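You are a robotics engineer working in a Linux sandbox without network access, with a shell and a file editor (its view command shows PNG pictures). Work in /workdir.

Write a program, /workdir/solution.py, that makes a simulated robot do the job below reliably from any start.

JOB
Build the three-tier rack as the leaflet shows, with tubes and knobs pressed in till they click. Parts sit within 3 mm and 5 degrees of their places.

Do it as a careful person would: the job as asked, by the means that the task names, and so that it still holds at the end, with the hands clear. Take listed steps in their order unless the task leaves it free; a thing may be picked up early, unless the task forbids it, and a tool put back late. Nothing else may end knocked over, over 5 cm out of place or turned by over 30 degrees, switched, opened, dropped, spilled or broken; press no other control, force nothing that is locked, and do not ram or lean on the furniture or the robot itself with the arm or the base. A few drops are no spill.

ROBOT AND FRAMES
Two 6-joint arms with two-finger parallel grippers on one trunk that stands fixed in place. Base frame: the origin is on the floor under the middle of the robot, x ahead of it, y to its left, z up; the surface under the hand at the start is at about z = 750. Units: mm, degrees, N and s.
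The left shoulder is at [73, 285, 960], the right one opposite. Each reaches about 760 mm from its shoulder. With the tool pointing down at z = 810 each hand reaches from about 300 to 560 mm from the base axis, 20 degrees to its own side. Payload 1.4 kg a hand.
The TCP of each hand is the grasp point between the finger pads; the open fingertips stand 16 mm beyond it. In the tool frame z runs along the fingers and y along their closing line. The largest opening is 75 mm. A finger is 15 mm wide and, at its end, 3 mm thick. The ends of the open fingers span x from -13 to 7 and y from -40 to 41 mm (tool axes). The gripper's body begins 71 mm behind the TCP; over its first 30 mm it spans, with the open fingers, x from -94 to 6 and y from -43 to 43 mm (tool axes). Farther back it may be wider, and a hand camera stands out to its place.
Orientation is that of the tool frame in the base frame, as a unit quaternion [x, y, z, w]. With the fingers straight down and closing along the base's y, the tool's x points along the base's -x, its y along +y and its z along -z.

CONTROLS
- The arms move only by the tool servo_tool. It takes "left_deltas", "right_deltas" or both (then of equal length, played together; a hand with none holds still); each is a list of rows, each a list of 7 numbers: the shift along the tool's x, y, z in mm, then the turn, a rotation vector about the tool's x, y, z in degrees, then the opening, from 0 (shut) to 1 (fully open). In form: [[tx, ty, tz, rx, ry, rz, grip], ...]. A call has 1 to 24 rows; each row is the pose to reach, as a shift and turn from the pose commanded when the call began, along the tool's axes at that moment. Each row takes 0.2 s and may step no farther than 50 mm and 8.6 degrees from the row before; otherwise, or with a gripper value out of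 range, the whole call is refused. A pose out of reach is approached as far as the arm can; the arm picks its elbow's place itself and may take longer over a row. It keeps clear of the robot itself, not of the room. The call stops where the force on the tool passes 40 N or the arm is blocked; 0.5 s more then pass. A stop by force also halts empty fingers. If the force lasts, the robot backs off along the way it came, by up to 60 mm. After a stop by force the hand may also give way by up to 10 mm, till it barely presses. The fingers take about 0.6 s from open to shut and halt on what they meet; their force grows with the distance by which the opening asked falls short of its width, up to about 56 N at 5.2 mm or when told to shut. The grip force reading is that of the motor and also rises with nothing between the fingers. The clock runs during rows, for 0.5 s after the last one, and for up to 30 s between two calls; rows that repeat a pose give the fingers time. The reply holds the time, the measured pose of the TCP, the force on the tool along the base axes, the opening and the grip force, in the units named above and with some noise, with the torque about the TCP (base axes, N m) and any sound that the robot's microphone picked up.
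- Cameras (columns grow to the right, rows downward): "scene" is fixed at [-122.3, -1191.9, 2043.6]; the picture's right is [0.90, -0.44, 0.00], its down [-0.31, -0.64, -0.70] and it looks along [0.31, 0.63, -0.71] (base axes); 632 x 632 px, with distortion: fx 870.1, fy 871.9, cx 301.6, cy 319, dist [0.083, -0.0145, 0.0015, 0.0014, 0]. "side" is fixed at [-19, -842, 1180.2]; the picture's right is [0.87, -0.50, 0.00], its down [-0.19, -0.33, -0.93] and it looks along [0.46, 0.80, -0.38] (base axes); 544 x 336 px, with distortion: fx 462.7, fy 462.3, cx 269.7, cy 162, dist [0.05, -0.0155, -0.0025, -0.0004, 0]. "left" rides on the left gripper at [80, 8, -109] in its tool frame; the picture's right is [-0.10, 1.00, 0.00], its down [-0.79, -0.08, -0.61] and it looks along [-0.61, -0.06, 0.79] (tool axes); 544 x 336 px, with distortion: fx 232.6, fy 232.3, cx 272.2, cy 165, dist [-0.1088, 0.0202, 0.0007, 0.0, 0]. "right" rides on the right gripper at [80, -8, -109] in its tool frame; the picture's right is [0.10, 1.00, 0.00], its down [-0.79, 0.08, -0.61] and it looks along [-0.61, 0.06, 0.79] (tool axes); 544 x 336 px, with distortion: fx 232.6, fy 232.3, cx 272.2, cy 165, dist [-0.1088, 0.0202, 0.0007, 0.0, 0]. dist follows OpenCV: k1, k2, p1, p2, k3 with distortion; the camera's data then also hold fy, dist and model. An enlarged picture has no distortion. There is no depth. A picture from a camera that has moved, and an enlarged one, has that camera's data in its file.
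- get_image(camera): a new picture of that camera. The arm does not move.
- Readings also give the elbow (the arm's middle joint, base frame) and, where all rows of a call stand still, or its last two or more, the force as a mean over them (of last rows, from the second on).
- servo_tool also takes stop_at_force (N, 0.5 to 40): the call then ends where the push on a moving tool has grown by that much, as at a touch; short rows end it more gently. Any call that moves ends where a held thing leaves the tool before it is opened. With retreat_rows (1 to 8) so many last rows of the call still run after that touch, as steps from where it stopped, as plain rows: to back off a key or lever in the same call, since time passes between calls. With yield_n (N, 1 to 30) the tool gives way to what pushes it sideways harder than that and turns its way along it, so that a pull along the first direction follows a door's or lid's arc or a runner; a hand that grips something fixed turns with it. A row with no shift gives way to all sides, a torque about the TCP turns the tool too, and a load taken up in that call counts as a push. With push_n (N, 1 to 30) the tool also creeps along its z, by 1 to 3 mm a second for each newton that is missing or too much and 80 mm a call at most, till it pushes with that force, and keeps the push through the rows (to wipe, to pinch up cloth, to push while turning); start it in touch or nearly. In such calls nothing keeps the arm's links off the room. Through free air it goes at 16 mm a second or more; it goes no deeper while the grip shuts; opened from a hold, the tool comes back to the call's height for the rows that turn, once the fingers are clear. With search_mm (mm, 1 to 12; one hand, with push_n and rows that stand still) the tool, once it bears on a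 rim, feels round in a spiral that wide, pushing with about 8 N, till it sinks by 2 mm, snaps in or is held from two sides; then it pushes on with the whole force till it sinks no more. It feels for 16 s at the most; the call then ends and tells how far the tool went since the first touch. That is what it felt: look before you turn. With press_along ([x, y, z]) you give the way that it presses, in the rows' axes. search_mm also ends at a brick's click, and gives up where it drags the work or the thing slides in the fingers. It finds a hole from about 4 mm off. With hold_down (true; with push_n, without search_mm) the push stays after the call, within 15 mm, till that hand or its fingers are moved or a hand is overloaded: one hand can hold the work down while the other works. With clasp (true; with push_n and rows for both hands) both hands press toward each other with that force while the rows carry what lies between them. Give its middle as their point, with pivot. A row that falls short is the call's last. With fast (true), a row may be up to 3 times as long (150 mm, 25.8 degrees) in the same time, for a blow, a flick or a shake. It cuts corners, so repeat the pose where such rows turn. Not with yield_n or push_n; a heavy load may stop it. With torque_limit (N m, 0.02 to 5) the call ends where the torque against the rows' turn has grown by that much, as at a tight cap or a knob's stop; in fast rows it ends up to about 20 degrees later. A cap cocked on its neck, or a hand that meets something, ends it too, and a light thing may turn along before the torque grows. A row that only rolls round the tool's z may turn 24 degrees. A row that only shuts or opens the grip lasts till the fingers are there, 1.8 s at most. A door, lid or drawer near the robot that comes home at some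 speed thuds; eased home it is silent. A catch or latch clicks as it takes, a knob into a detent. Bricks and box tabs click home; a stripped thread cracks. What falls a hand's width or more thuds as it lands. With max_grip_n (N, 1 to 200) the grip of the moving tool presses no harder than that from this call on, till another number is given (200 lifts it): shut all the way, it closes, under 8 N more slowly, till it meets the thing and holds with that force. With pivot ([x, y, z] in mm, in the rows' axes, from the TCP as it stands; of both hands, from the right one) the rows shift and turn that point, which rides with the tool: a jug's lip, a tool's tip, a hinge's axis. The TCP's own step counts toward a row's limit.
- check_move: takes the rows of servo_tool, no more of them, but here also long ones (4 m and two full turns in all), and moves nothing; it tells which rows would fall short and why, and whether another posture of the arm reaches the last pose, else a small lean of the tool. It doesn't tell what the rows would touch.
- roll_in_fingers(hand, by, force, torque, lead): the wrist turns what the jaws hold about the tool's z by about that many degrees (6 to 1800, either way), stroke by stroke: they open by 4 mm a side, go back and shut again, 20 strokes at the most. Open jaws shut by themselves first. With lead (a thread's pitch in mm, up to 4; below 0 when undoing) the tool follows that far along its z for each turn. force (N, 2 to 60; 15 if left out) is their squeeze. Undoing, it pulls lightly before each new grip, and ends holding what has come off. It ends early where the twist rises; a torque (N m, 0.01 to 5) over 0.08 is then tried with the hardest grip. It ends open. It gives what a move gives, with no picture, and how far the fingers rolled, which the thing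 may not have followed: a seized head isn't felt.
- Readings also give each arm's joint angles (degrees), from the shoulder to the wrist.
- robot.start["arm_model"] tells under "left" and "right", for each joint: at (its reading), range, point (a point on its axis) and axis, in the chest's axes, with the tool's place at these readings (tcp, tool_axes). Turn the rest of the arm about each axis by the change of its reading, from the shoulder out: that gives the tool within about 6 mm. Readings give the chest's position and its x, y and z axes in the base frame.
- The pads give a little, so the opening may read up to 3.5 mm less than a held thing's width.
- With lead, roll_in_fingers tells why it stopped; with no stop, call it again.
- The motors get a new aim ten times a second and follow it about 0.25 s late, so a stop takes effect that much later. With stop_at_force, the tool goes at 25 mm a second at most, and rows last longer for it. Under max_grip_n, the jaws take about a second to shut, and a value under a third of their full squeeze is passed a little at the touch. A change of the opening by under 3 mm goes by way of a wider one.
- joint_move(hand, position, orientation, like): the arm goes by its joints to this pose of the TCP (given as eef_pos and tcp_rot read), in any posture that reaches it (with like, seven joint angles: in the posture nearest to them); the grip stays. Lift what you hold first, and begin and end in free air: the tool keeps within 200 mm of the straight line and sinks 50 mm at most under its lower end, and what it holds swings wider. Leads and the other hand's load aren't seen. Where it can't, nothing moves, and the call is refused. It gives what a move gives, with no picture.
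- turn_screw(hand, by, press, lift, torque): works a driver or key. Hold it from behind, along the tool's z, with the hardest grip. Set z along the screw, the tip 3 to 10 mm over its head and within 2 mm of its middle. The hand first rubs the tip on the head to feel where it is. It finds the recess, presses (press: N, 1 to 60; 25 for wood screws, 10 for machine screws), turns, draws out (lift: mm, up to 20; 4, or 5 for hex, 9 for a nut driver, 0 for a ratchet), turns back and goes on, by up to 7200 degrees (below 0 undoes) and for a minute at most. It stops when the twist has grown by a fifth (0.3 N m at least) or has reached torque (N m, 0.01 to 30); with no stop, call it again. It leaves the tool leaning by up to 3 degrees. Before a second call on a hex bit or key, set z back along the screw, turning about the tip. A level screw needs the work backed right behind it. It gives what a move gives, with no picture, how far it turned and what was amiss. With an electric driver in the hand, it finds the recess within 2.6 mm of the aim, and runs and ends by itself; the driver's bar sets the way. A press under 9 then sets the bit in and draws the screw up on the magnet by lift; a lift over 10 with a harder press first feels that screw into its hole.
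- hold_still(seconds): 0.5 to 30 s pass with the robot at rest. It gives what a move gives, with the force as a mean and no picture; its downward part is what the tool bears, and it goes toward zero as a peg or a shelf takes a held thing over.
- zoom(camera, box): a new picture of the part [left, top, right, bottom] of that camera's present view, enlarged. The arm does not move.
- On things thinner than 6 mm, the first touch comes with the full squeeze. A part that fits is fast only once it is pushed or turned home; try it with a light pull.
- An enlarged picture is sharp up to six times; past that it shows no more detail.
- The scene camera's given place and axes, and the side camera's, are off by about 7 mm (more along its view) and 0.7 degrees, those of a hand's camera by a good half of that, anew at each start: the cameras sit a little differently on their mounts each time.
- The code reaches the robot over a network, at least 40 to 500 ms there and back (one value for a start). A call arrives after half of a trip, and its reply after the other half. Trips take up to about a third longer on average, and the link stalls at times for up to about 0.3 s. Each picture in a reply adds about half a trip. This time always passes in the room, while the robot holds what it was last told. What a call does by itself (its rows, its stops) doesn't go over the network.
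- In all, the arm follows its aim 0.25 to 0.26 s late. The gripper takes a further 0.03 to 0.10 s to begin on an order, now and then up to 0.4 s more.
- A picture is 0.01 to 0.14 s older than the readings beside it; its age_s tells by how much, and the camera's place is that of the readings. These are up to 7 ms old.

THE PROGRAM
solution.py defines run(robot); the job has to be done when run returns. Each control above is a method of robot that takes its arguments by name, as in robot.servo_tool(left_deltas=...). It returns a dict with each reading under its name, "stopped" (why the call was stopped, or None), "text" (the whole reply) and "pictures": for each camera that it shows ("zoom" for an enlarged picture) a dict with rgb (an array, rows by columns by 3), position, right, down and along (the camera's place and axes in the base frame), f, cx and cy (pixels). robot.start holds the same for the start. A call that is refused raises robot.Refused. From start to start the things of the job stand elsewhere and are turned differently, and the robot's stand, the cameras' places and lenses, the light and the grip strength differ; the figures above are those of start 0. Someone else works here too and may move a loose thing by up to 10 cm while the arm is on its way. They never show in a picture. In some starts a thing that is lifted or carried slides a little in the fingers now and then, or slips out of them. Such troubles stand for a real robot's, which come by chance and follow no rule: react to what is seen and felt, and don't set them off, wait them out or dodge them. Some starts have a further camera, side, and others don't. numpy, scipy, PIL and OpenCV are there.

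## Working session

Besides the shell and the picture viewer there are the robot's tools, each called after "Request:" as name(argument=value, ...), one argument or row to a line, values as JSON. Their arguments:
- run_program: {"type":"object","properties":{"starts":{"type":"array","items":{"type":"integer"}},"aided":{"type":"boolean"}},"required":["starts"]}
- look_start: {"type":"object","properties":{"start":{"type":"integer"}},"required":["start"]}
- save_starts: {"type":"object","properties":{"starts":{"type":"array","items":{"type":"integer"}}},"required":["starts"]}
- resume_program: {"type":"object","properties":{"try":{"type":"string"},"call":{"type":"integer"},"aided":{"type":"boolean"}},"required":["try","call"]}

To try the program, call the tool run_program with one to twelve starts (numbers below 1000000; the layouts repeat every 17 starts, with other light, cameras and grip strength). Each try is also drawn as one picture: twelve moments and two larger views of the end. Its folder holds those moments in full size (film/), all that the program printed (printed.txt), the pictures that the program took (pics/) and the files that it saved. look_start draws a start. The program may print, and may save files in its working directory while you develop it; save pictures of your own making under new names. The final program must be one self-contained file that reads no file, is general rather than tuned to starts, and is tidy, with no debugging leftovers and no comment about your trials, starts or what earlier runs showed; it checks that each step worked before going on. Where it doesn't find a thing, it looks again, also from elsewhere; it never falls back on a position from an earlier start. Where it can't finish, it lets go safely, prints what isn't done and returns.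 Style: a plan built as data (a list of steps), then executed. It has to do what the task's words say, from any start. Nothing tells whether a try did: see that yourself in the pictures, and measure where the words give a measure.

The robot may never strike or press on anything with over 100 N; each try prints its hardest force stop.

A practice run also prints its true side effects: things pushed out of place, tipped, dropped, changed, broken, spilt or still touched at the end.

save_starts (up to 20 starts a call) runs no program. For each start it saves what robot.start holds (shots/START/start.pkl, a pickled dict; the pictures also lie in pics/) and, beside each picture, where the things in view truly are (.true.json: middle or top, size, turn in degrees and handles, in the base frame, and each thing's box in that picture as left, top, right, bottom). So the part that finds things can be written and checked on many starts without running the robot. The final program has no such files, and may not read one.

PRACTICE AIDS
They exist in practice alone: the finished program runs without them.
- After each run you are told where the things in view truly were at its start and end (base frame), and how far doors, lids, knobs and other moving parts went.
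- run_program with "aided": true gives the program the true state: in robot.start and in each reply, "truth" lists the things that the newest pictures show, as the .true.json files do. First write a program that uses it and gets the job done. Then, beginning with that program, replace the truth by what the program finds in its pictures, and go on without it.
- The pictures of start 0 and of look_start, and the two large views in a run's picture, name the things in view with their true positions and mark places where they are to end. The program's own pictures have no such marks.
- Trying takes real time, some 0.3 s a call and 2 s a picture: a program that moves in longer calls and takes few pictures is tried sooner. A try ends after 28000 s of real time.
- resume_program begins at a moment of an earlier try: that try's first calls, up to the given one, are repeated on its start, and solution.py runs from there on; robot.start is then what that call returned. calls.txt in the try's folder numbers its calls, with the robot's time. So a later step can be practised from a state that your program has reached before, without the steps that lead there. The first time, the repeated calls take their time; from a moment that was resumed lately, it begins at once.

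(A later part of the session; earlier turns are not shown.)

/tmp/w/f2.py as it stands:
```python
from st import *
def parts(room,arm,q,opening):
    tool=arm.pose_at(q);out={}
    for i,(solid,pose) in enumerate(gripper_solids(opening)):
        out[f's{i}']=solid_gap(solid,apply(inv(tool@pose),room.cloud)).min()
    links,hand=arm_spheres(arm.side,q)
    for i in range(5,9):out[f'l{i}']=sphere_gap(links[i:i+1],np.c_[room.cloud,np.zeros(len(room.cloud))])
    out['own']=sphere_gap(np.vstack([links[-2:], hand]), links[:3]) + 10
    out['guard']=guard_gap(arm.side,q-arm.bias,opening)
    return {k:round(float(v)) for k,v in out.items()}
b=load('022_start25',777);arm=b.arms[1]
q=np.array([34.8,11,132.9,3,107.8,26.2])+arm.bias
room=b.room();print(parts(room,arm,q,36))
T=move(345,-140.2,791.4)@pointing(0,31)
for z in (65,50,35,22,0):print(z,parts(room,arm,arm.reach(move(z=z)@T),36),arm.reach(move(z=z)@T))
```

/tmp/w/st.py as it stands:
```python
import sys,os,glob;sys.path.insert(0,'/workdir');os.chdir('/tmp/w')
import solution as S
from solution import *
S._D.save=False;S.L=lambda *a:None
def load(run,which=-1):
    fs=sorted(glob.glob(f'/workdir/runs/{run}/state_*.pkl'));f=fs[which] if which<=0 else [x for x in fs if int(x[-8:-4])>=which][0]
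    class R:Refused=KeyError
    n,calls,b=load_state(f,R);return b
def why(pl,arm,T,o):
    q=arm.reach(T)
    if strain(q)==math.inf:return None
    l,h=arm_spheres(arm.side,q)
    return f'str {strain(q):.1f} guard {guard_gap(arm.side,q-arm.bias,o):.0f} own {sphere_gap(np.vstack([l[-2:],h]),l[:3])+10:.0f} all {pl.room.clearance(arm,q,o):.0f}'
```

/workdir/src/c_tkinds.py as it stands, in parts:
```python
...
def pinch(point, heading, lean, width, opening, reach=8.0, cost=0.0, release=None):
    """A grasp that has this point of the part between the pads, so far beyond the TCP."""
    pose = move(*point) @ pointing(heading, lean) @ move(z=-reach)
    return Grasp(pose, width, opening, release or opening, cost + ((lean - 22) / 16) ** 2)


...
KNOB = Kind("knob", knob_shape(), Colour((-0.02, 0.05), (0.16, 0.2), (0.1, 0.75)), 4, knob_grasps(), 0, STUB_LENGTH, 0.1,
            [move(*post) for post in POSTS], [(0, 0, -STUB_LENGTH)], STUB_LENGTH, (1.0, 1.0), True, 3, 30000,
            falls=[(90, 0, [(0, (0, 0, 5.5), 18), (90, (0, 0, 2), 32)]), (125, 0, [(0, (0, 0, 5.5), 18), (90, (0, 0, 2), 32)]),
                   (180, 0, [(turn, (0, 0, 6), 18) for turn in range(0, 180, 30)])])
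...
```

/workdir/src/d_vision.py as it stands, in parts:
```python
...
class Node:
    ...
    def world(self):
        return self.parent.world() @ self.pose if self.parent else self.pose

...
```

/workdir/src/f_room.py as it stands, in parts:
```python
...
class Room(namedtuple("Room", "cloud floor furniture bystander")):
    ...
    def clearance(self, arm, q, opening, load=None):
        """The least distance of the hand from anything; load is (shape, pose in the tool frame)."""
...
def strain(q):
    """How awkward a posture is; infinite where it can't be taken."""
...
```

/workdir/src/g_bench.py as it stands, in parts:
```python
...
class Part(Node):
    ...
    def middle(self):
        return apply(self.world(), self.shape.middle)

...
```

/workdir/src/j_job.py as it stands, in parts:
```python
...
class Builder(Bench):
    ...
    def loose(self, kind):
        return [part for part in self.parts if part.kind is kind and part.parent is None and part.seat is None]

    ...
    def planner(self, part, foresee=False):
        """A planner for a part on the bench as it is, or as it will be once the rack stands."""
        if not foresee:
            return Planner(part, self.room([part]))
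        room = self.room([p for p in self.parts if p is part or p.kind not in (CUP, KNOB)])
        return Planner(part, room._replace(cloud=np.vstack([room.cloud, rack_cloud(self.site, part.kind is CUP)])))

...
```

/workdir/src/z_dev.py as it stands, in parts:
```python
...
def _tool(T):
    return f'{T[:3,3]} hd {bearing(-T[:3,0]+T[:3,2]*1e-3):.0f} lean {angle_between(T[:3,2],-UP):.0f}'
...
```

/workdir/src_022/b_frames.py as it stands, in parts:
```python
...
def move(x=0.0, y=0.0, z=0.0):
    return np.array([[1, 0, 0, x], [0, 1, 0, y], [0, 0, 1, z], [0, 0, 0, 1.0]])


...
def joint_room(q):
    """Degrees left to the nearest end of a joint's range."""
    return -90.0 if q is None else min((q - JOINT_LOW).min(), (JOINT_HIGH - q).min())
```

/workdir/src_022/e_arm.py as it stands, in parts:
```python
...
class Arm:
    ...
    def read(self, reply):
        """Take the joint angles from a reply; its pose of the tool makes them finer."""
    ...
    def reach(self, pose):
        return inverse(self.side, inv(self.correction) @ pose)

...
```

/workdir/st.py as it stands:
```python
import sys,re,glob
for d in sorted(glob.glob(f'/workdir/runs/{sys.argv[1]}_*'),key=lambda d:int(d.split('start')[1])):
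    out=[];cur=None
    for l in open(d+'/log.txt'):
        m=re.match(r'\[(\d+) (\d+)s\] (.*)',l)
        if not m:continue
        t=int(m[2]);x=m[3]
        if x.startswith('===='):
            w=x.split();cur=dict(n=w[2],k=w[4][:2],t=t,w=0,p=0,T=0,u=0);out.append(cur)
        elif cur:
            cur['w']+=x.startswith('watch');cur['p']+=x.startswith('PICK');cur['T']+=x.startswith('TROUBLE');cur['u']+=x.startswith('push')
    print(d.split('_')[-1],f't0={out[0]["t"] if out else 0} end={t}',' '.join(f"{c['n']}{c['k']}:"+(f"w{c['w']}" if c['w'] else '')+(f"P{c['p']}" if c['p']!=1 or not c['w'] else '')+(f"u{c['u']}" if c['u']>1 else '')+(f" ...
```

Request:
run_program(
  starts=[40,43,44,46,47,48],
)

```text
start 40: the program ran to its end; ended at 1417 s after 1023 calls; force stops 0; side effects: none; picture: runs/023_start40/film.png
truly, at the start (base frame, mm): green bottom tray middle [483.0, 63.0, 773.0], turned 139.0 degrees; pink middle tray middle [547.0, 381.0, 777.0], turned -93.0 degrees; cream top tray middle [337.0, 318.0, 777.0], turned -19.0 degrees; hanging cup middle [392.0, 479.0, 782.0], turned -1.0 degrees; hanging cup middle [516.0, 218.0, 774.0], turned 131.0 degrees; tray divider middle [345.0, -130.0, 781.0], turned -90.0 degrees; tray divider middle [345.0, -200.0, 781.0], turned -90.0 degrees; tray divider middle [345.0, -270.0, 781.0], turned -90.0 degrees; rack tube middle [560.0, -116.0, 808.0], turned 90.0 degrees; rack tube middle [560.0, -172.0, 808.0], turned 90.0 degrees; rack tube middle [560.0, -228.0, 808.0], turned 90.0 degrees; rack tube middle [560.0, -284.0, 808.0], turned 90.0 degrees; rack tube middle [505.0, -116.0, 808.0], turned 90.0 degrees; rack tube middle [505.0, -172.0, 808.0], turned 90.0 degrees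; rack tube middle [505.0, -228.0, 808.0], turned 90.0 degrees; rack tube middle [505.0, -284.0, 808.0], turned 90.0 degrees
truly, at the end (base frame, mm): green bottom tray middle [332.0, 31.0, 773.0], turned 151.0 degrees; pink middle tray middle [332.0, 30.0, 890.0], turned 150.0 degrees; cream top tray middle [332.0, 30.0, 1003.0], turned -30.0 degrees; hanging cup middle [253.0, 77.0, 1000.0], turned -30.0 degrees; hanging cup middle [412.0, -16.0, 1000.0], turned 150.0 degrees; tray divider middle [332.0, 32.0, 785.0], turned -29.0 degrees; tray divider middle [332.0, 31.0, 898.0], turned -29.0 degrees; tray divider middle [332.0, 31.0, 1011.0], turned -30.0 degrees; rack tube middle [387.0, -45.0, 833.0], turned 100.0 degrees; rack tube middle [238.0, 39.0, 833.0], turned 139.0 degrees; rack tube middle [277.0, 106.0, 946.0], turned 159.0 degrees; rack tube middle [238.0, 39.0, 946.0], turned 167.0 degrees; rack tube middle [426.0, 23.0, 833.0], turned 120.0 degrees; rack tube middle [277.0, 107.0, 833.0], turned 140.0 degrees; rack tube middle [426.0, 22.0, 946.0], turned 140.0 degrees; rack tube middle [387.0, -46.0, 946.0], turned 121.0 degrees
Starting over: there is no way to take a knob to its place
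The rack is built.
step 24 calls 1023 sim 1416s cpu 176s mem 262

start 43: the program ran to its end; ended at 1788 s after 1372 calls; force stops 0; side effects: none; picture: runs/023_start43/film.png
truly, at the start (base frame, mm): green bottom tray middle [533.0, 10.0, 773.0], turned 125.0 degrees; pink middle tray middle [540.0, 265.0, 777.0], turned -90.0 degrees; cream top tray middle [338.0, 331.0, 777.0], turned 24.0 degrees; hanging cup middle [374.0, 2.0, 774.0], turned -24.0 degrees; hanging cup middle [277.0, -13.0, 774.0], turned -174.0 degrees; tray divider middle [345.0, -230.0, 781.0], turned -90.0 degrees; tray divider middle [345.0, -300.0, 781.0], turned -90.0 degrees; tray divider middle [345.0, -370.0, 781.0], turned -90.0 degrees; rack tube middle [560.0, -216.0, 808.0], turned 90.0 degrees; rack tube middle [560.0, -272.0, 808.0], turned 90.0 degrees; rack tube middle [560.0, -328.0, 808.0], turned 90.0 degrees; rack tube middle [560.0, -384.0, 808.0], turned 90.0 degrees; rack tube middle [505.0, -216.0, 808.0], turned 90.0 degrees; rack tube middle [505.0, -272.0, 808.0], turned 90.0 degrees; rack tube middle [505.0, -328.0, 808.0], turned 90.0 degrees; rack tube middle [505.0, -384.0, 808.0], turned 90.0 degrees
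truly, at the end (base frame, mm): green bottom tray middle [341.0, -1.0, 773.0], turned 135.0 degrees; pink middle tray middle [340.0, 0.0, 890.0], turned -45.0 degrees; cream top tray middle [340.0, 0.0, 1003.0], turned -45.0 degrees; hanging cup middle [443.0, 506.0, 774.0], turned 30.0 degrees; hanging cup middle [453.0, -118.0, 774.0], turned 121.0 degrees; tray divider middle [340.0, -1.0, 785.0], turned -45.0 degrees; tray divider middle [340.0, 0.0, 1011.0], turned -45.0 degrees; tray divider middle [340.0, 0.0, 898.0], turned -45.0 degrees; rack tube middle [429.0, -34.0, 833.0], turned 125.0 degrees; rack tube middle [374.0, -89.0, 833.0], turned 125.0 degrees; rack tube middle [428.0, -33.0, 946.0], turned 125.0 degrees; rack tube middle [373.0, -88.0, 946.0], turned 125.0 degrees; rack tube middle [308.0, 87.0, 833.0], turned 124.0 degrees; rack tube middle [253.0, 32.0, 833.0], turned 145.0 degrees; rack tube middle [307.0, 88.0, 946.0], turned 145.0 degrees; rack tube middle [252.0, 32.0, 946.0], turned 145.0 degrees
Starting over: the divider is not between the fingers
Starting over: there is no way to take a knob to its place
Starting over: no knob is to be seen
Starting over: there is no way to take a knob to its place
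Starting over: there is no way to take a knob to its place
Starting over: there is no way to take a knob to its place
Starting over: no knob is to be seen
Starting over: there is no way to take a knob to its place
Giving up: the knob did not get to its place
Not in place: knob (tier 3), cup (tier 3), cup (tier 3)
step 21 calls 1372 sim 1788s cpu 359s mem 250

start 44: the program ran to its end; ended at 1291 s after 876 calls; force stops 0; side effects: none; picture: runs/023_start44/film.png
truly, at the start (base frame, mm): green bottom tray middle [407.0, 21.0, 773.0], turned 80.0 degrees; pink middle tray middle [535.0, 309.0, 777.0], turned -99.0 degrees; cream top tray middle [399.0, 294.0, 777.0], turned -92.0 degrees; hanging cup middle [239.0, 380.0, 777.0], turned 171.0 degrees; hanging cup middle [269.0, 127.0, 774.0], turned -74.0 degrees; tray divider middle [345.0, -180.0, 781.0], turned -90.0 degrees; tray divider middle [345.0, -250.0, 781.0], turned -90.0 degrees; tray divider middle [345.0, -320.0, 781.0], turned -90.0 degrees; rack tube middle [560.0, -166.0, 808.0], turned 90.0 degrees; rack tube middle [560.0, -222.0, 808.0], turned 90.0 degrees; rack tube middle [560.0, -278.0, 808.0], turned 90.0 degrees; rack tube middle [560.0, -334.0, 808.0], turned 90.0 degrees; rack tube middle [505.0, -166.0, 808.0], turned 90.0 degrees; rack tube middle [505.0, -222.0, 808.0], turned 90.0 degrees; rack tube middle [505.0, -278.0, 808.0], turned 90.0 degrees; rack tube middle [505.0, -334.0, 808.0], turned 90.0 degrees
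truly, at the end (base frame, mm): green bottom tray middle [337.0, 10.0, 773.0], turned 150.0 degrees; pink middle tray middle [336.0, 10.0, 890.0], turned 150.0 degrees; cream top tray middle [336.0, 10.0, 1003.0], turned 150.0 degrees; hanging cup middle [415.0, -36.0, 1000.0], turned 150.0 degrees; hanging cup middle [256.0, 55.0, 1000.0], turned -30.0 degrees; tray divider middle [336.0, 11.0, 898.0], turned -30.0 degrees; tray divider middle [337.0, 11.0, 785.0], turned -30.0 degrees; tray divider middle [336.0, 10.0, 1011.0], turned -30.0 degrees; rack tube middle [282.0, 87.0, 833.0], turned 118.0 degrees; rack tube middle [243.0, 19.0, 833.0], turned 140.0 degrees; rack tube middle [282.0, 87.0, 946.0], turned 139.0 degrees; rack tube middle [243.0, 19.0, 946.0], turned 140.0 degrees; rack tube middle [430.0, 1.0, 833.0], turned 99.0 degrees; rack tube middle [392.0, -66.0, 833.0], turned 120.0 degrees; rack tube middle [430.0, 1.0, 946.0], turned 120.0 degrees; rack tube middle [391.0, -66.0, 946.0], turned 120.0 degrees
Starting over: the divider is not between the fingers
The rack is built.
step 24 calls 876 sim 1291s cpu 108s mem 301

start 46: the program ran to its end; ended at 1217 s after 964 calls; force stops 0; side effects: none; picture: runs/023_start46/film.png
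truly, at the start (base frame, mm): green bottom tray middle [305.0, 123.0, 773.0], turned -49.0 degrees; pink middle tray middle [493.0, 409.0, 777.0], turned -92.0 degrees; cream top tray middle [353.0, 415.0, 777.0], turned -92.0 degrees; hanging cup middle [205.0, 453.0, 780.0], turned -141.0 degrees; hanging cup middle [470.0, 224.0, 774.0], turned -57.0 degrees; tray divider middle [295.0, -80.0, 781.0], turned -90.0 degrees; tray divider middle [295.0, -150.0, 781.0], turned -90.0 degrees; tray divider middle [295.0, -220.0, 781.0], turned -90.0 degrees; rack tube middle [510.0, -66.0, 808.0], turned 90.0 degrees; rack tube middle [510.0, -122.0, 808.0], turned 90.0 degrees; rack tube middle [510.0, -178.0, 808.0], turned 90.0 degrees; rack tube middle [510.0, -234.0, 808.0], turned 90.0 degrees; rack tube middle [455.0, -66.0, 808.0], turned 90.0 degrees; rack tube middle [455.0, -122.0, 808.0], turned 90.0 degrees; rack tube middle [455.0, -178.0, 808.0], turned 90.0 degrees; rack tube middle [455.0, -234.0, 808.0], turned 90.0 degrees
truly, at the end (base frame, mm): green bottom tray middle [318.0, 84.0, 773.0], turned -30.0 degrees; pink middle tray middle [318.0, 84.0, 890.0], turned 150.0 degrees; cream top tray middle [317.0, 83.0, 1003.0], turned 150.0 degrees; hanging cup middle [205.0, 453.0, 780.0], turned -141.0 degrees; hanging cup middle [470.0, 224.0, 774.0], turned -57.0 degrees; tray divider middle [318.0, 84.0, 785.0], turned -30.0 degrees; tray divider middle [317.0, 84.0, 898.0], turned -30.0 degrees; tray divider middle [317.0, 84.0, 1011.0], turned -30.0 degrees; rack tube middle [264.0, 161.0, 833.0], turned 138.0 degrees; rack tube middle [225.0, 93.0, 833.0], turned -161.0 degrees; rack tube middle [263.0, 160.0, 946.0], turned 159.0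 degrees; rack tube middle [224.0, 93.0, 946.0], turned 180.0 degrees; rack tube middle [412.0, 74.0, 833.0], turned 120.0 degrees; rack tube middle [372.0, 7.0, 833.0], turned 120.0 degrees; rack tube middle [411.0, 74.0, 946.0], turned 119.0 degrees; rack tube middle [372.0, 7.0, 946.0], turned 140.0 degrees
Starting over: there is no way to take a knob to its place
Starting over: there is no way to take a knob to its place
Starting over: there is no way to take a knob to its place
Starting over: there is no way to take a knob to its place
Starting over: there is no way to take a knob to its place
Starting over: there is no way to take a knob to its place
Starting over: there is no way to take a knob to its place
Giving up: the knob did not get to its place
Not in place: knob (tier 3), cup (tier 3), cup (tier 3)
step 21 calls 964 sim 1217s cpu 230s mem 272

start 47: the program ran to its end; ended at 1037 s after 869 calls; force stops 0; side effects: none; picture: runs/023_start47/film.png
truly, at the start (base frame, mm): green bottom tray middle [354.0, -37.0, 773.0], turned -178.0 degrees; pink middle tray middle [534.0, 339.0, 777.0], turned -92.0 degrees; cream top tray middle [394.0, 344.0, 777.0], turned -92.0 degrees; hanging cup middle [278.0, 79.0, 774.0], turned -92.0 degrees; hanging cup middle [545.0, -5.0, 774.0], turned 34.0 degrees; tray divider middle [345.0, -180.0, 781.0], turned -90.0 degrees; tray divider middle [345.0, -250.0, 781.0], turned -90.0 degrees; tray divider middle [345.0, -320.0, 781.0], turned -90.0 degrees; rack tube middle [560.0, -166.0, 808.0], turned 90.0 degrees; rack tube middle [560.0, -222.0, 808.0], turned 90.0 degrees; rack tube middle [560.0, -278.0, 808.0], turned 90.0 degrees; rack tube middle [560.0, -334.0, 808.0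], turned 90.0 degrees; rack tube middle [505.0, -166.0, 808.0], turned 90.0 degrees; rack tube middle [505.0, -222.0, 808.0], turned 90.0 degrees; rack tube middle [505.0, -278.0, 808.0], turned 90.0 degrees; rack tube middle [505.0, -334.0, 808.0], turned 90.0 degrees
truly, at the end (base frame, mm): green bottom tray middle [328.0, -39.0, 773.0], turned 165.0 degrees; pink middle tray middle [327.0, -39.0, 890.0], turned 165.0 degrees; cream top tray middle [327.0, -39.0, 1003.0], turned 165.0 degrees; hanging cup middle [416.0, -62.0, 1000.0], turned 165.0 degrees; hanging cup middle [238.0, -15.0, 1000.0], turned -15.0 degrees; tray divider middle [329.0, -38.0, 785.0], turned -15.0 degrees; tray divider middle [327.0, -38.0, 898.0], turned -15.0 degrees; tray divider middle [327.0, -38.0, 1011.0], turned -15.0 degrees; rack tube middle [255.0, 21.0, 833.0], turned 134.0 degrees; rack tube middle [420.0, -23.0, 946.0], turned 136.0 degrees; rack tube middle [400.0, -99.0, 946.0], turned 116.0 degrees; rack tube middle [235.0, -55.0, 946.0], turned 135.0 degrees; rack tube middle [420.0, -23.0, 833.0], turned 115.0 degrees; rack tube middle [400.0, -98.0, 833.0], turned 95.0 degrees; rack tube middle [235.0, -54.0, 833.0], turned 155.0 degrees; rack tube middle [255.0, 21.0, 946.0], turned 155.0 degrees
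Starting over: the knob is not between the fingers
The rack is built.
step 24 calls 869 sim 1037s cpu 117s mem 271

start 48: the program ran to its end; ended at 1264 s after 951 calls; force stops 0; side effects: none; picture: runs/023_start48/film.png
truly, at the start (base frame, mm): green bottom tray middle [482.0, 51.0, 773.0], turned 179.0 degrees; pink middle tray middle [536.0, 381.0, 777.0], turned 176.0 degrees; cream top tray middle [348.0, 399.0, 777.0], turned 87.0 degrees; hanging cup middle [318.0, -9.0, 774.0], turned -82.0 degrees; hanging cup middle [282.0, 180.0, 779.0], turned -53.0 degrees; tray divider middle [295.0, -180.0, 781.0], turned -90.0 degrees; tray divider middle [295.0, -250.0, 781.0], turned -90.0 degrees; tray divider middle [295.0, -320.0, 781.0], turned -90.0 degrees; rack tube middle [510.0, -166.0, 808.0], turned 90.0 degrees; rack tube middle [510.0, -222.0, 808.0], turned 90.0 degrees; rack tube middle [510.0, -278.0, 808.0], turned 90.0 degrees; rack tube middle [510.0, -334.0, 808.0], turned 90.0 degrees; rack tube middle [455.0, -166.0, 808.0], turned 90.0 degrees; rack tube middle [455.0, -222.0, 808.0], turned 90.0 degrees; rack tube middle [455.0, -278.0, 808.0], turned 90.0 degrees; rack tube middle [455.0, -334.0, 808.0], turned 90.0 degrees
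truly, at the end (base frame, mm): green bottom tray middle [319.0, -11.0, 773.0], turned 149.0 degrees; pink middle tray middle [318.0, -11.0, 890.0], turned 149.0 degrees; cream top tray middle [318.0, -11.0, 1003.0], turned -31.0 degrees; hanging cup middle [239.0, 36.0, 1000.0], turned -31.0 degrees; hanging cup middle [397.0, -58.0, 1000.0], turned 149.0 degrees; tray divider middle [317.0, -12.0, 1011.0], turned -31.0 degrees; tray divider middle [319.0, -12.0, 785.0], turned -31.0 degrees; tray divider middle [318.0, -12.0, 898.0], turned -30.0 degrees; rack tube middle [265.0, 66.0, 833.0], turned 138.0 degrees; rack tube middle [412.0, -21.0, 946.0], turned 119.0 degrees; rack tube middle [264.0, 66.0, 946.0], turned 159.0 degrees; rack tube middle [225.0, -1.0, 946.0], turned 159.0 degrees; rack tube middle [412.0, -21.0, 833.0], turned 99.0 degrees; rack tube middle [372.0, -88.0, 833.0], turned 99.0 degrees; rack tube middle [225.0, -1.0, 833.0], turned 139.0 degrees; rack tube middle [372.0, -88.0, 946.0], turned 120.0 degrees
The rack is built.
step 24 calls 951 sim 1264s cpu 175s mem 304
```

```bash
cd /workdir; for r in 023_start43 023_start46 023_start40; do echo == $r; grep -E "part knob|site \[" runs/$r/log.txt | cut -c1-110; grep -E "TROUBLE|PICK knob|EXAMINED|STEP 21" runs/$r/log.txt | cut -c1-170 | head -16; done
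```

```text
== 023_start43
[109 121s] part knob [ 572.7 -131.3  761.8] yaw -0.0 tilt 0.6 bottom 746.3
[109 121s] part knob [313.1 -81.4 766.1] yaw 0.1 tilt 0.8 bottom 750.5
[109 121s] part knob [ 374.3 -413.2  774.9] yaw -0.2 tilt 1.5 bottom 759.3
[109 121s] part knob [ 731.6 -267.1  763.5] yaw -0.1 tilt 0.7 bottom 748.0
[109 121s] site [ 340.    0.  796.] 135.0
[152 198s] PICK knob at [313.1 -81.4 766.1] left cost 2.2 pick [311.8 -79.1 784.6] hd -60 lean 20 place [ 332.8  538.2  785. ] hd 40 lean 21 TABLE
[426 586s] TROUBLE Trouble('the divider is not between the fingers') fill_seat|carry_out|pick
[767 1021s] PICK knob at [ 335.   542.1  770.1] left cost 2.9 pick [ 332.3  539.4  788.2] hd 40 lean 27 place [  304.8    91.9  1042.9] hd -45 lean 26 seat
[799 1070s] PICK knob at [ 374.3 -413.2  774.9] right cost 3.1 pick [ 370.6 -411.3  792.7] hd -19 lean 31 place [ 424.6  -34.3 1042.3] hd 35 lean 31 seat
[832 1113s] PICK knob at [ 572.7 -131.3  761.8] right cost 4.0 pick [ 569.2 -132.4  780. ] hd 20 lean 27 place [  250.9    33.   1042.6] hd 74 lean 25 seat
[871 1164s] ======== STEP 21 fill_seat knob 2
[871 1164s] TROUBLE Trouble('there is no way to take a knob to its place') fill_seat|choose
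[899 1208s] EXAMINED knob [ 677.2   36.4  766.8] axis -27 tilt 130 False
[899 1208s] TROUBLE Trouble('no knob is to be seen') fill_seat|at_hand
[924 1248s] EXAMINED knob [ 677.8   37.4  765.8] axis -30 tilt 136 True
[924 1248s] TROUBLE Trouble('there is no way to take a knob to its place') fill_seat|choose
[950 1290s] EXAMINED knob [ 676.    36.5  766.1] axis -30 tilt 136 True
[950 1290s] TROUBLE Trouble('there is no way to take a knob to its place') fill_seat|choose
[978 1332s] EXAMINED knob [ 677.6   35.9  765.9] axis -30 tilt 136 True
[978 1332s] TROUBLE Trouble('there is no way to take a knob to its place') fill_seat|choose
[1060 1436s] EXAMINED knob [670.3 -69.  772.9] axis -31 tilt 119 False
== 023_start46
[89 110s] part knob [427.5 -37.3 768.1] yaw -0.1 tilt 0.9 bottom 752.6
[89 110s] part knob [577.6 -79.7 764.1] yaw -0.1 tilt 1.1 bottom 748.5
[89 110s] part knob [ 509.9   81.7  764.2] yaw -0.1 tilt 1.0 bottom 748.6
[89 110s] part knob [641.1 -77.3 764. ] yaw -0.2 tilt 1.0 bottom 748.4
[89 110s] site [ 320.   80.  796.] 150.0
[113 143s] PICK knob at [641.1 -77.3 764. ] right cost 5.6 pick [638.  -81.9 780.8] hd 61 lean 44 place [ 512.2  145.2  783.3] hd 60 lean 44 TABLE
[635 785s] PICK knob at [ 516.5  152.6  767.4] left cost 2.9 pick [ 513.   153.6  785.5] hd -21 lean 26 place [  408.8    74.1  1043.5] hd -30 lean 26 seat
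[667 829s] PICK knob at [ 509.9   81.7  764.2] left cost 3.9 pick [ 509.    85.1  782.4] hd -81 lean 26 place [  261.5   159.9  1042. ] hd -30 lean 26 seat
[696 865s] PICK knob at [577.6 -79.7 764.1] right cost 4.3 pick [573.4 -81.  781.9] hd 20 lean 32 place [  371.2     1.9  1042.2] hd 50 lean 31 seat
[726 902s] ======== STEP 21 fill_seat knob 2
[726 902s] TROUBLE Trouble('there is no way to take a knob to its place') fill_seat|choose
[760 946s] EXAMINED knob [ 679.   111.9  770.6] axis 150 tilt 78 True
[760 946s] TROUBLE Trouble('there is no way to take a knob to its place') fill_seat|choose
[794 991s] EXAMINED knob [ 673.2  115.3  775.2] axis 144 tilt 73 True
[794 991s] TROUBLE Trouble('there is no way to take a knob to its place') fill_seat|choose
[832 1035s] EXAMINED knob [ 675.2  112.7  773.4] axis 145 tilt 81 True
[832 1035s] TROUBLE Trouble('there is no way to take a knob to its place') fill_seat|choose
[867 1079s] EXAMINED knob [ 669.2  125.9  780.2] axis -11 tilt 128 True
[867 1079s] TROUBLE Trouble('there is no way to take a knob to its place') fill_seat|choose
[884 1114s] EXAMINED knob [ 700.7  125.5  767. ] axis -23 tilt 130 True
[884 1114s] TROUBLE Trouble('there is no way to take a knob to its place') fill_seat|choose
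== 023_start40
[126 148s] part knob [ 414.8 -155.1  771.7] yaw 0.0 tilt 0.1 bottom 756.2
[126 148s] part knob [ 470.9 -323.8  772.5] yaw -0.0 tilt 0.9 bottom 756.9
[126 148s] part knob [436.9 -81.6 771.6] yaw -0.0 tilt 0.6 bottom 756.1
[126 148s] part knob [ 726.5   56.1  773.3] yaw -170.3 tilt 129.1 bottom 758.9
[126 148s] site [ 330.   30.  796.] 150.0
[130 163s] EXAMINED knob [ 718.4   56.4  787.6] axis -24 tilt 127 True
[677 885s] PICK knob at [ 414.8 -155.1  771.7] right cost 4.2 pick [ 410.  -155.1  789.1] hd -0 lean 37 place [  421.9    18.2  1042. ] hd 50 lean 37 seat
[712 932s] PICK knob at [ 470.9 -323.8  772.5] right cost 5.6 pick [ 467.1 -322.1  790.4] hd -19 lean 31 place [  273.2   104.1  1042. ] hd 51 lean 31 seat
[749 985s] PICK knob at [436.9 -81.6 771.6] right cost 7.8 pick [437.8 -87.  788.4] hd 100 lean 43 place [ 382.9  -49.4 1040.9] hd 30 lean 44 seat
[786 1040s] ======== STEP 21 fill_seat knob 2
[786 1040s] TROUBLE Trouble('there is no way to take a knob to its place') fill_seat|choose
[841 1125s] EXAMINED knob [603.  -88.7 759.9] axis 15 tilt 104 True
[841 1125s] PICK knob at [603.  -88.7 759.9] right cost 17.6 pick [601.1 -89.3 767.4] hd 15 lean 31 place [ 246.3 -243.8  765.6] hd 79 lean 46 TABLE
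[866 1173s] PICK knob at [ 236.9 -235.7  758.9] right cost 13.6 pick [ 236.6 -236.2  767. ] hd -2 lean 2 place [600.8  -3.6 765. ] hd 30 lean 42 TABLE
[892 1216s] PICK knob at [ 610.5    1.   760. ] left cost 8.4 pick [ 604.3   11.   768.8] hd -58 lean 45 place [ 369.1  232.5  778.4] hd 61 lean 44 TABLE
[913 1263s] PICK knob at [ 365.4  224.7  766.3] left cost 2.4 pick [ 362.1  226.   784.5] hd -20 lean 26 place [  234.6    42.3  1042.2] hd -50 lean 26 seat
```

```bash
cd /workdir && grep -E "fit.*knob.*\[ ?(73[0-9]|72[0-9]|67[0-9])\." runs/023_start43/log.txt | awk '{print $1,$3,$8,$9,$10,$11,$12,$13}' | head -8;  grep -E "fit.*knob.*\[ ?(73[0-9]|72[0-9]|71[0-9])\." runs/023_start40/log.txt | head -3 | cut -c1-120; python3 - <<'E'
import cv2,numpy as np,glob
a=[cv2.imread(sorted(glob.glob(f'/workdir/runs/023_start{n}/film/*.png'))[k])[:,120:520] for n,k in ((43,0),(43,-1),(46,-1))]
cv2.imwrite('/tmp/w/b.png',cv2.resize(np.hstack(a),None,fx=1.3,fy=1.3,interpolation=cv2.INTER_CUBIC))
E
```

```text
[82 fit152 0.45[0.51/30] [ 670.1 22.6 768.9] col
[89 fit168 0.91[0.97/68] [ 731.7 -267.1 761. ]
[889 fit426 0.64[0.68/68] [ 676.5 40.1 770.7] col
[890 fit428 0.66[0.70/68] [ 674.4 40.7 772. ]
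[899 fit432 0.29[0.39/78, 0.30/79, 0.25/77, 0.23/79] [ 679.1
[899 fit433 0.33[0.44/77, 0.24/78, 0.40/67, 0.27/67] [ 678.
[899 fit434 0.30[0.35/79, 0.24/72, 0.36/76, 0.25/66] [ 676.9
[899 fit436 0.36[0.35/66, 0.67/51, 0.29/75, 0.24/79] [ 678.9
[126 148s]   fit253 r0 0.07s s1.5 knob 0.77[0.82/68] [ 724.7   56.7  774.9] col 0.90
[130 163s]   fit254 r0 0.10s s2.7 knob 0.36[0.45/70, 0.30/70] [ 721.1   55.5  773.9] col 0.62
[130 163s]   fit255 r0 0.09s s2.2 knob 0.44[0.52/74, 0.39/69] [ 717.1   56.1  780.3] col 0.74
```

View /tmp/w/b.png

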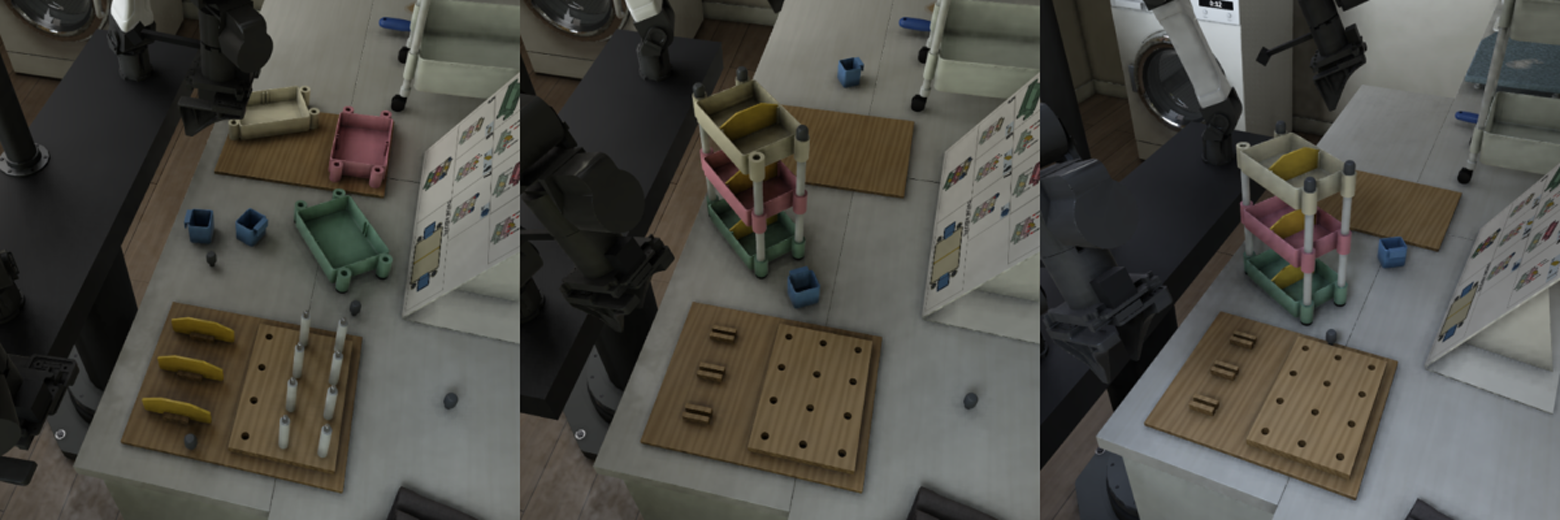

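```bash
cd /workdir && python3 - <<'E'
import glob,re
seen={}
for f in sorted(glob.glob('runs/0[12]*/log.txt'),reverse=True):
    n=int(f.split('start')[1].split('/')[0])%17
    ks=[l for l in open(f) if '] part knob' in l]
    if n not in seen and len(ks)==4:seen[n]=(f[5:8],[tuple(round(float(v)) for v in re.findall(r'-?\d+\.?\d*',l.split('part knob')[1])[:5:1]) for l in ks])
for n in sorted(seen):print(n,seen[n][0],[k[:3]+((k[4],) if k[4]>20 else ()) for k in seen[n][1]])
E
cd /tmp/w; cat > g1.py <<'E'
from st import *
exec(open('f2.py').read().split('b=load')[0].split('\n',1)[1])
b=load('023_start46',726);k=b.loose(KNOB)[0];pl=b.planner(k);print(k.middle(),b.block)
R=[]
for arm in b.arms:
    for g in KNOB.grasps:
        T=k.world()@g.pose;q=arm.reach(T)
        if strain(q)<math.inf:
            gs=[parts(pl.room,arm,arm.reach(move(z=z)@T),g.opening) for z in (0,22,65) if arm.reach(move(z=z)@T) is not None]
            m=min((v,kk) for d in gs for kk,v in d.items());R.append((m,arm.name,g.opening,S._tool(T),round(strain(q),1)))
for r in sorted(R,reverse=True)[:6]:print(r)
b=load('023_start43',871);k=b.loose(KNOB)[0];pl=b.planner(k);print(k.middle(),b.block);arm=b.arms[1]
for lean in (44,48,52,56,60):
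  for hd in (-20,0,20):
    T=k.world()@pinch((0,0,13.5),hd,lean,18,36).pose;q=arm.reach(T);q2=arm.reach(move(z=65)@T)
    print(lean,hd,round(joint_room(q)),round(joint_room(q2)),q is not None and min((v,kk) for kk,v in parts(pl.room,arm,q,36).items()),q is not None and round(pl.room.clearance(arm,q,36)))
E
python3 g1.py
```

```text
0 017 [(511, -174, 763), (414, -209, 766), (371, -312, 774), (650, -362, 765)]
1 022 [(606, -178, 761), (376, -270, 775), (288, -112, 774), (527, -11, 765)]
2 022 [(364, 71, 762), (407, -147, 771), (356, -184, 775), (572, 50, 763)]
3 017 [(631, -267, 760), (682, -274, 764), (544, -42, 766), (632, -319, 764)]
4 022 [(459, -151, 765), (326, -53, 767), (541, -156, 764), (514, -420, 772)]
5 017 [(330, -275, 774), (306, -110, 768), (483, -90, 765), (683, -198, 765)]
6 023 [(415, -155, 772), (471, -324, 772), (437, -82, 772), (726, 56, 773, 129)]
7 021 [(455, -171, 764), (360, -22, 763), (607, -282, 765), (523, -149, 758, 91)]
8 022 [(344, -291, 772), (312, -24, 765), (633, -272, 762), (349, -140, 774)]
9 023 [(573, -131, 762), (313, -81, 766), (374, -413, 775), (732, -267, 764)]
10 023 [(387, -357, 771), (338, -114, 765), (430, -118, 768), (613, -44, 766)]
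11 022 [(390, -329, 772), (413, -165, 766), (612, 48, 766), (648, -378, 766)]
12 023 [(428, -37, 768), (578, -80, 764), (510, 82, 764), (641, -77, 764)]
13 023 [(558, -102, 762), (415, 66, 761), (422, -236, 776), (604, -375, 767)]
14 023 [(331, -98, 765), (346, -360, 773), (462, -37, 764), (287, -150, 772)]
15 018 [(630, -228, 758), (377, -274, 770), (570, -69, 760), (408, -112, 768)]
16 018 [(314, -126, 773), (690, -285, 764), (618, -139, 765), (343, -355, 774)]
[427.5 -37.3 768.1] [ 480.9 -153.3  769.8]
((1, 's2'), 'right', 36, '[422.3 -39.4 784.9] hd 19 lean 44', np.float64(0.1))
((1, 's2'), 'right', 28, '[427.1 -40.4 786.6] hd 80 lean 22', np.float64(0.5))
((1, 's2'), 'right', 28, '[426.9 -41.  786.3] hd 80 lean 27', np.float64(0.6))
((1, 's2'), 'right', 28, '[426.8 -41.6 785.9] hd 80 lean 32', np.float64(0.7))
((1, 's2'), 'right', 28, '[426.7 -42.3 785.4] hd 80 lean 38', np.float64(0.9))
((1, 's2'), 'right', 28, '[426.6 -43.  784.8] hd 80 lean 45', np.float64(1.1))
[ 731.6 -267.1  763.5] [ 531.5 -302.8  772.6]
44 -20 -90 -90 False False
44 0 -90 -90 False False
44 20 -90 -90 False False
48 -20 -90 -90 False False
48 0 2 -7 (5, 's7') 5
48 20 -13 -90 (5, 's7') 5
52 -20 3 -3 (-5, 's7') -5
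52 0 16 13 (-6, 's7') -6
52 20 10 6 (-6, 's7') -6
56 -20 15 13 (-13, 's7') -13
56 0 25 23 (-12, 's7') -12
56 20 20 18 (-13, 's7') -13
60 -20 23 22 (-11, 's6') -16
60 0 31 31 (-10, 's6') -16
60 20 27 26 (-10, 's6') -16
```

```bash
cd /workdir; ls; wc -l src/*; cat dev.cfg; cat build.sh; ls /tmp/w 2>/dev/null | head -30
```

```text
__pycache__
an1.py
an2.py
an3.py
an4.py
armerr.pkl
b1.py
b2.py
b3.py
b4.py
b5.py
b6.py
bench.sh
build.sh
c1.py
c2.py
c3.py
c4.py
c5.py
c6.py
cal1.py
cal2.py
cal3.py
cal4.py
cases
cov1.py
cs.py
dev.cfg
dry.py
dry2.py
dryall.sh
dryref.pkl
e1.py
e2.py
e3.py
e4.py
e5.py
ed.py
fake.py
fu.py
geo.py
harvest.py
keys.py
kin.py
kin0.py
lint.py
log.txt
m.py
mk.sh
mont.py
pics
pk.py
q1.py
q2.py
rp.py
runs
s1.py
s2.py
s3.py
s4.py
s5.py
shapes0.py
shots
sights.pkl
solution.py
src
src_017
src_018
src_020
src_022
st.py
start0
t1.py
top.py
tr.py
v
x1.py
x2.py
x3.py
xlib.py
    28 src/a_head.py
   127 src/b_frames.py
   213 src/c_shapes.py
   149 src/c_tkinds.py
   398 src/d_vision.py
   289 src/e_arm.py
   138 src/f_room.py
   410 src/g_bench.py
   249 src/h_plan.py
   152 src/i_fitting.py
   282 src/j_job.py
   131 src/z_dev.py
  2566 total
stop=99
#!/bin/bash
# build.sh [final]
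cd /workdir
if [ "$1" = final ]; then cat src/[a-y]_*.py > solution.py; else cat src/*.py > solution.py; fi
python3 -m py_compile solution.py
a.png
a.txt
a1.py
b.png
b.txt
b2.py
b3.py
b4.py
b5.py
blocked.py
body.py
c.py
cal.py
cal2.py
cal3.py
cal4.py
calD.npy
d1.py
d2.py
e.py
ex.py
f1.py
f2.py
f3.py
g1.py
k.py
k2.py
log.txt
map.png
o.png
```

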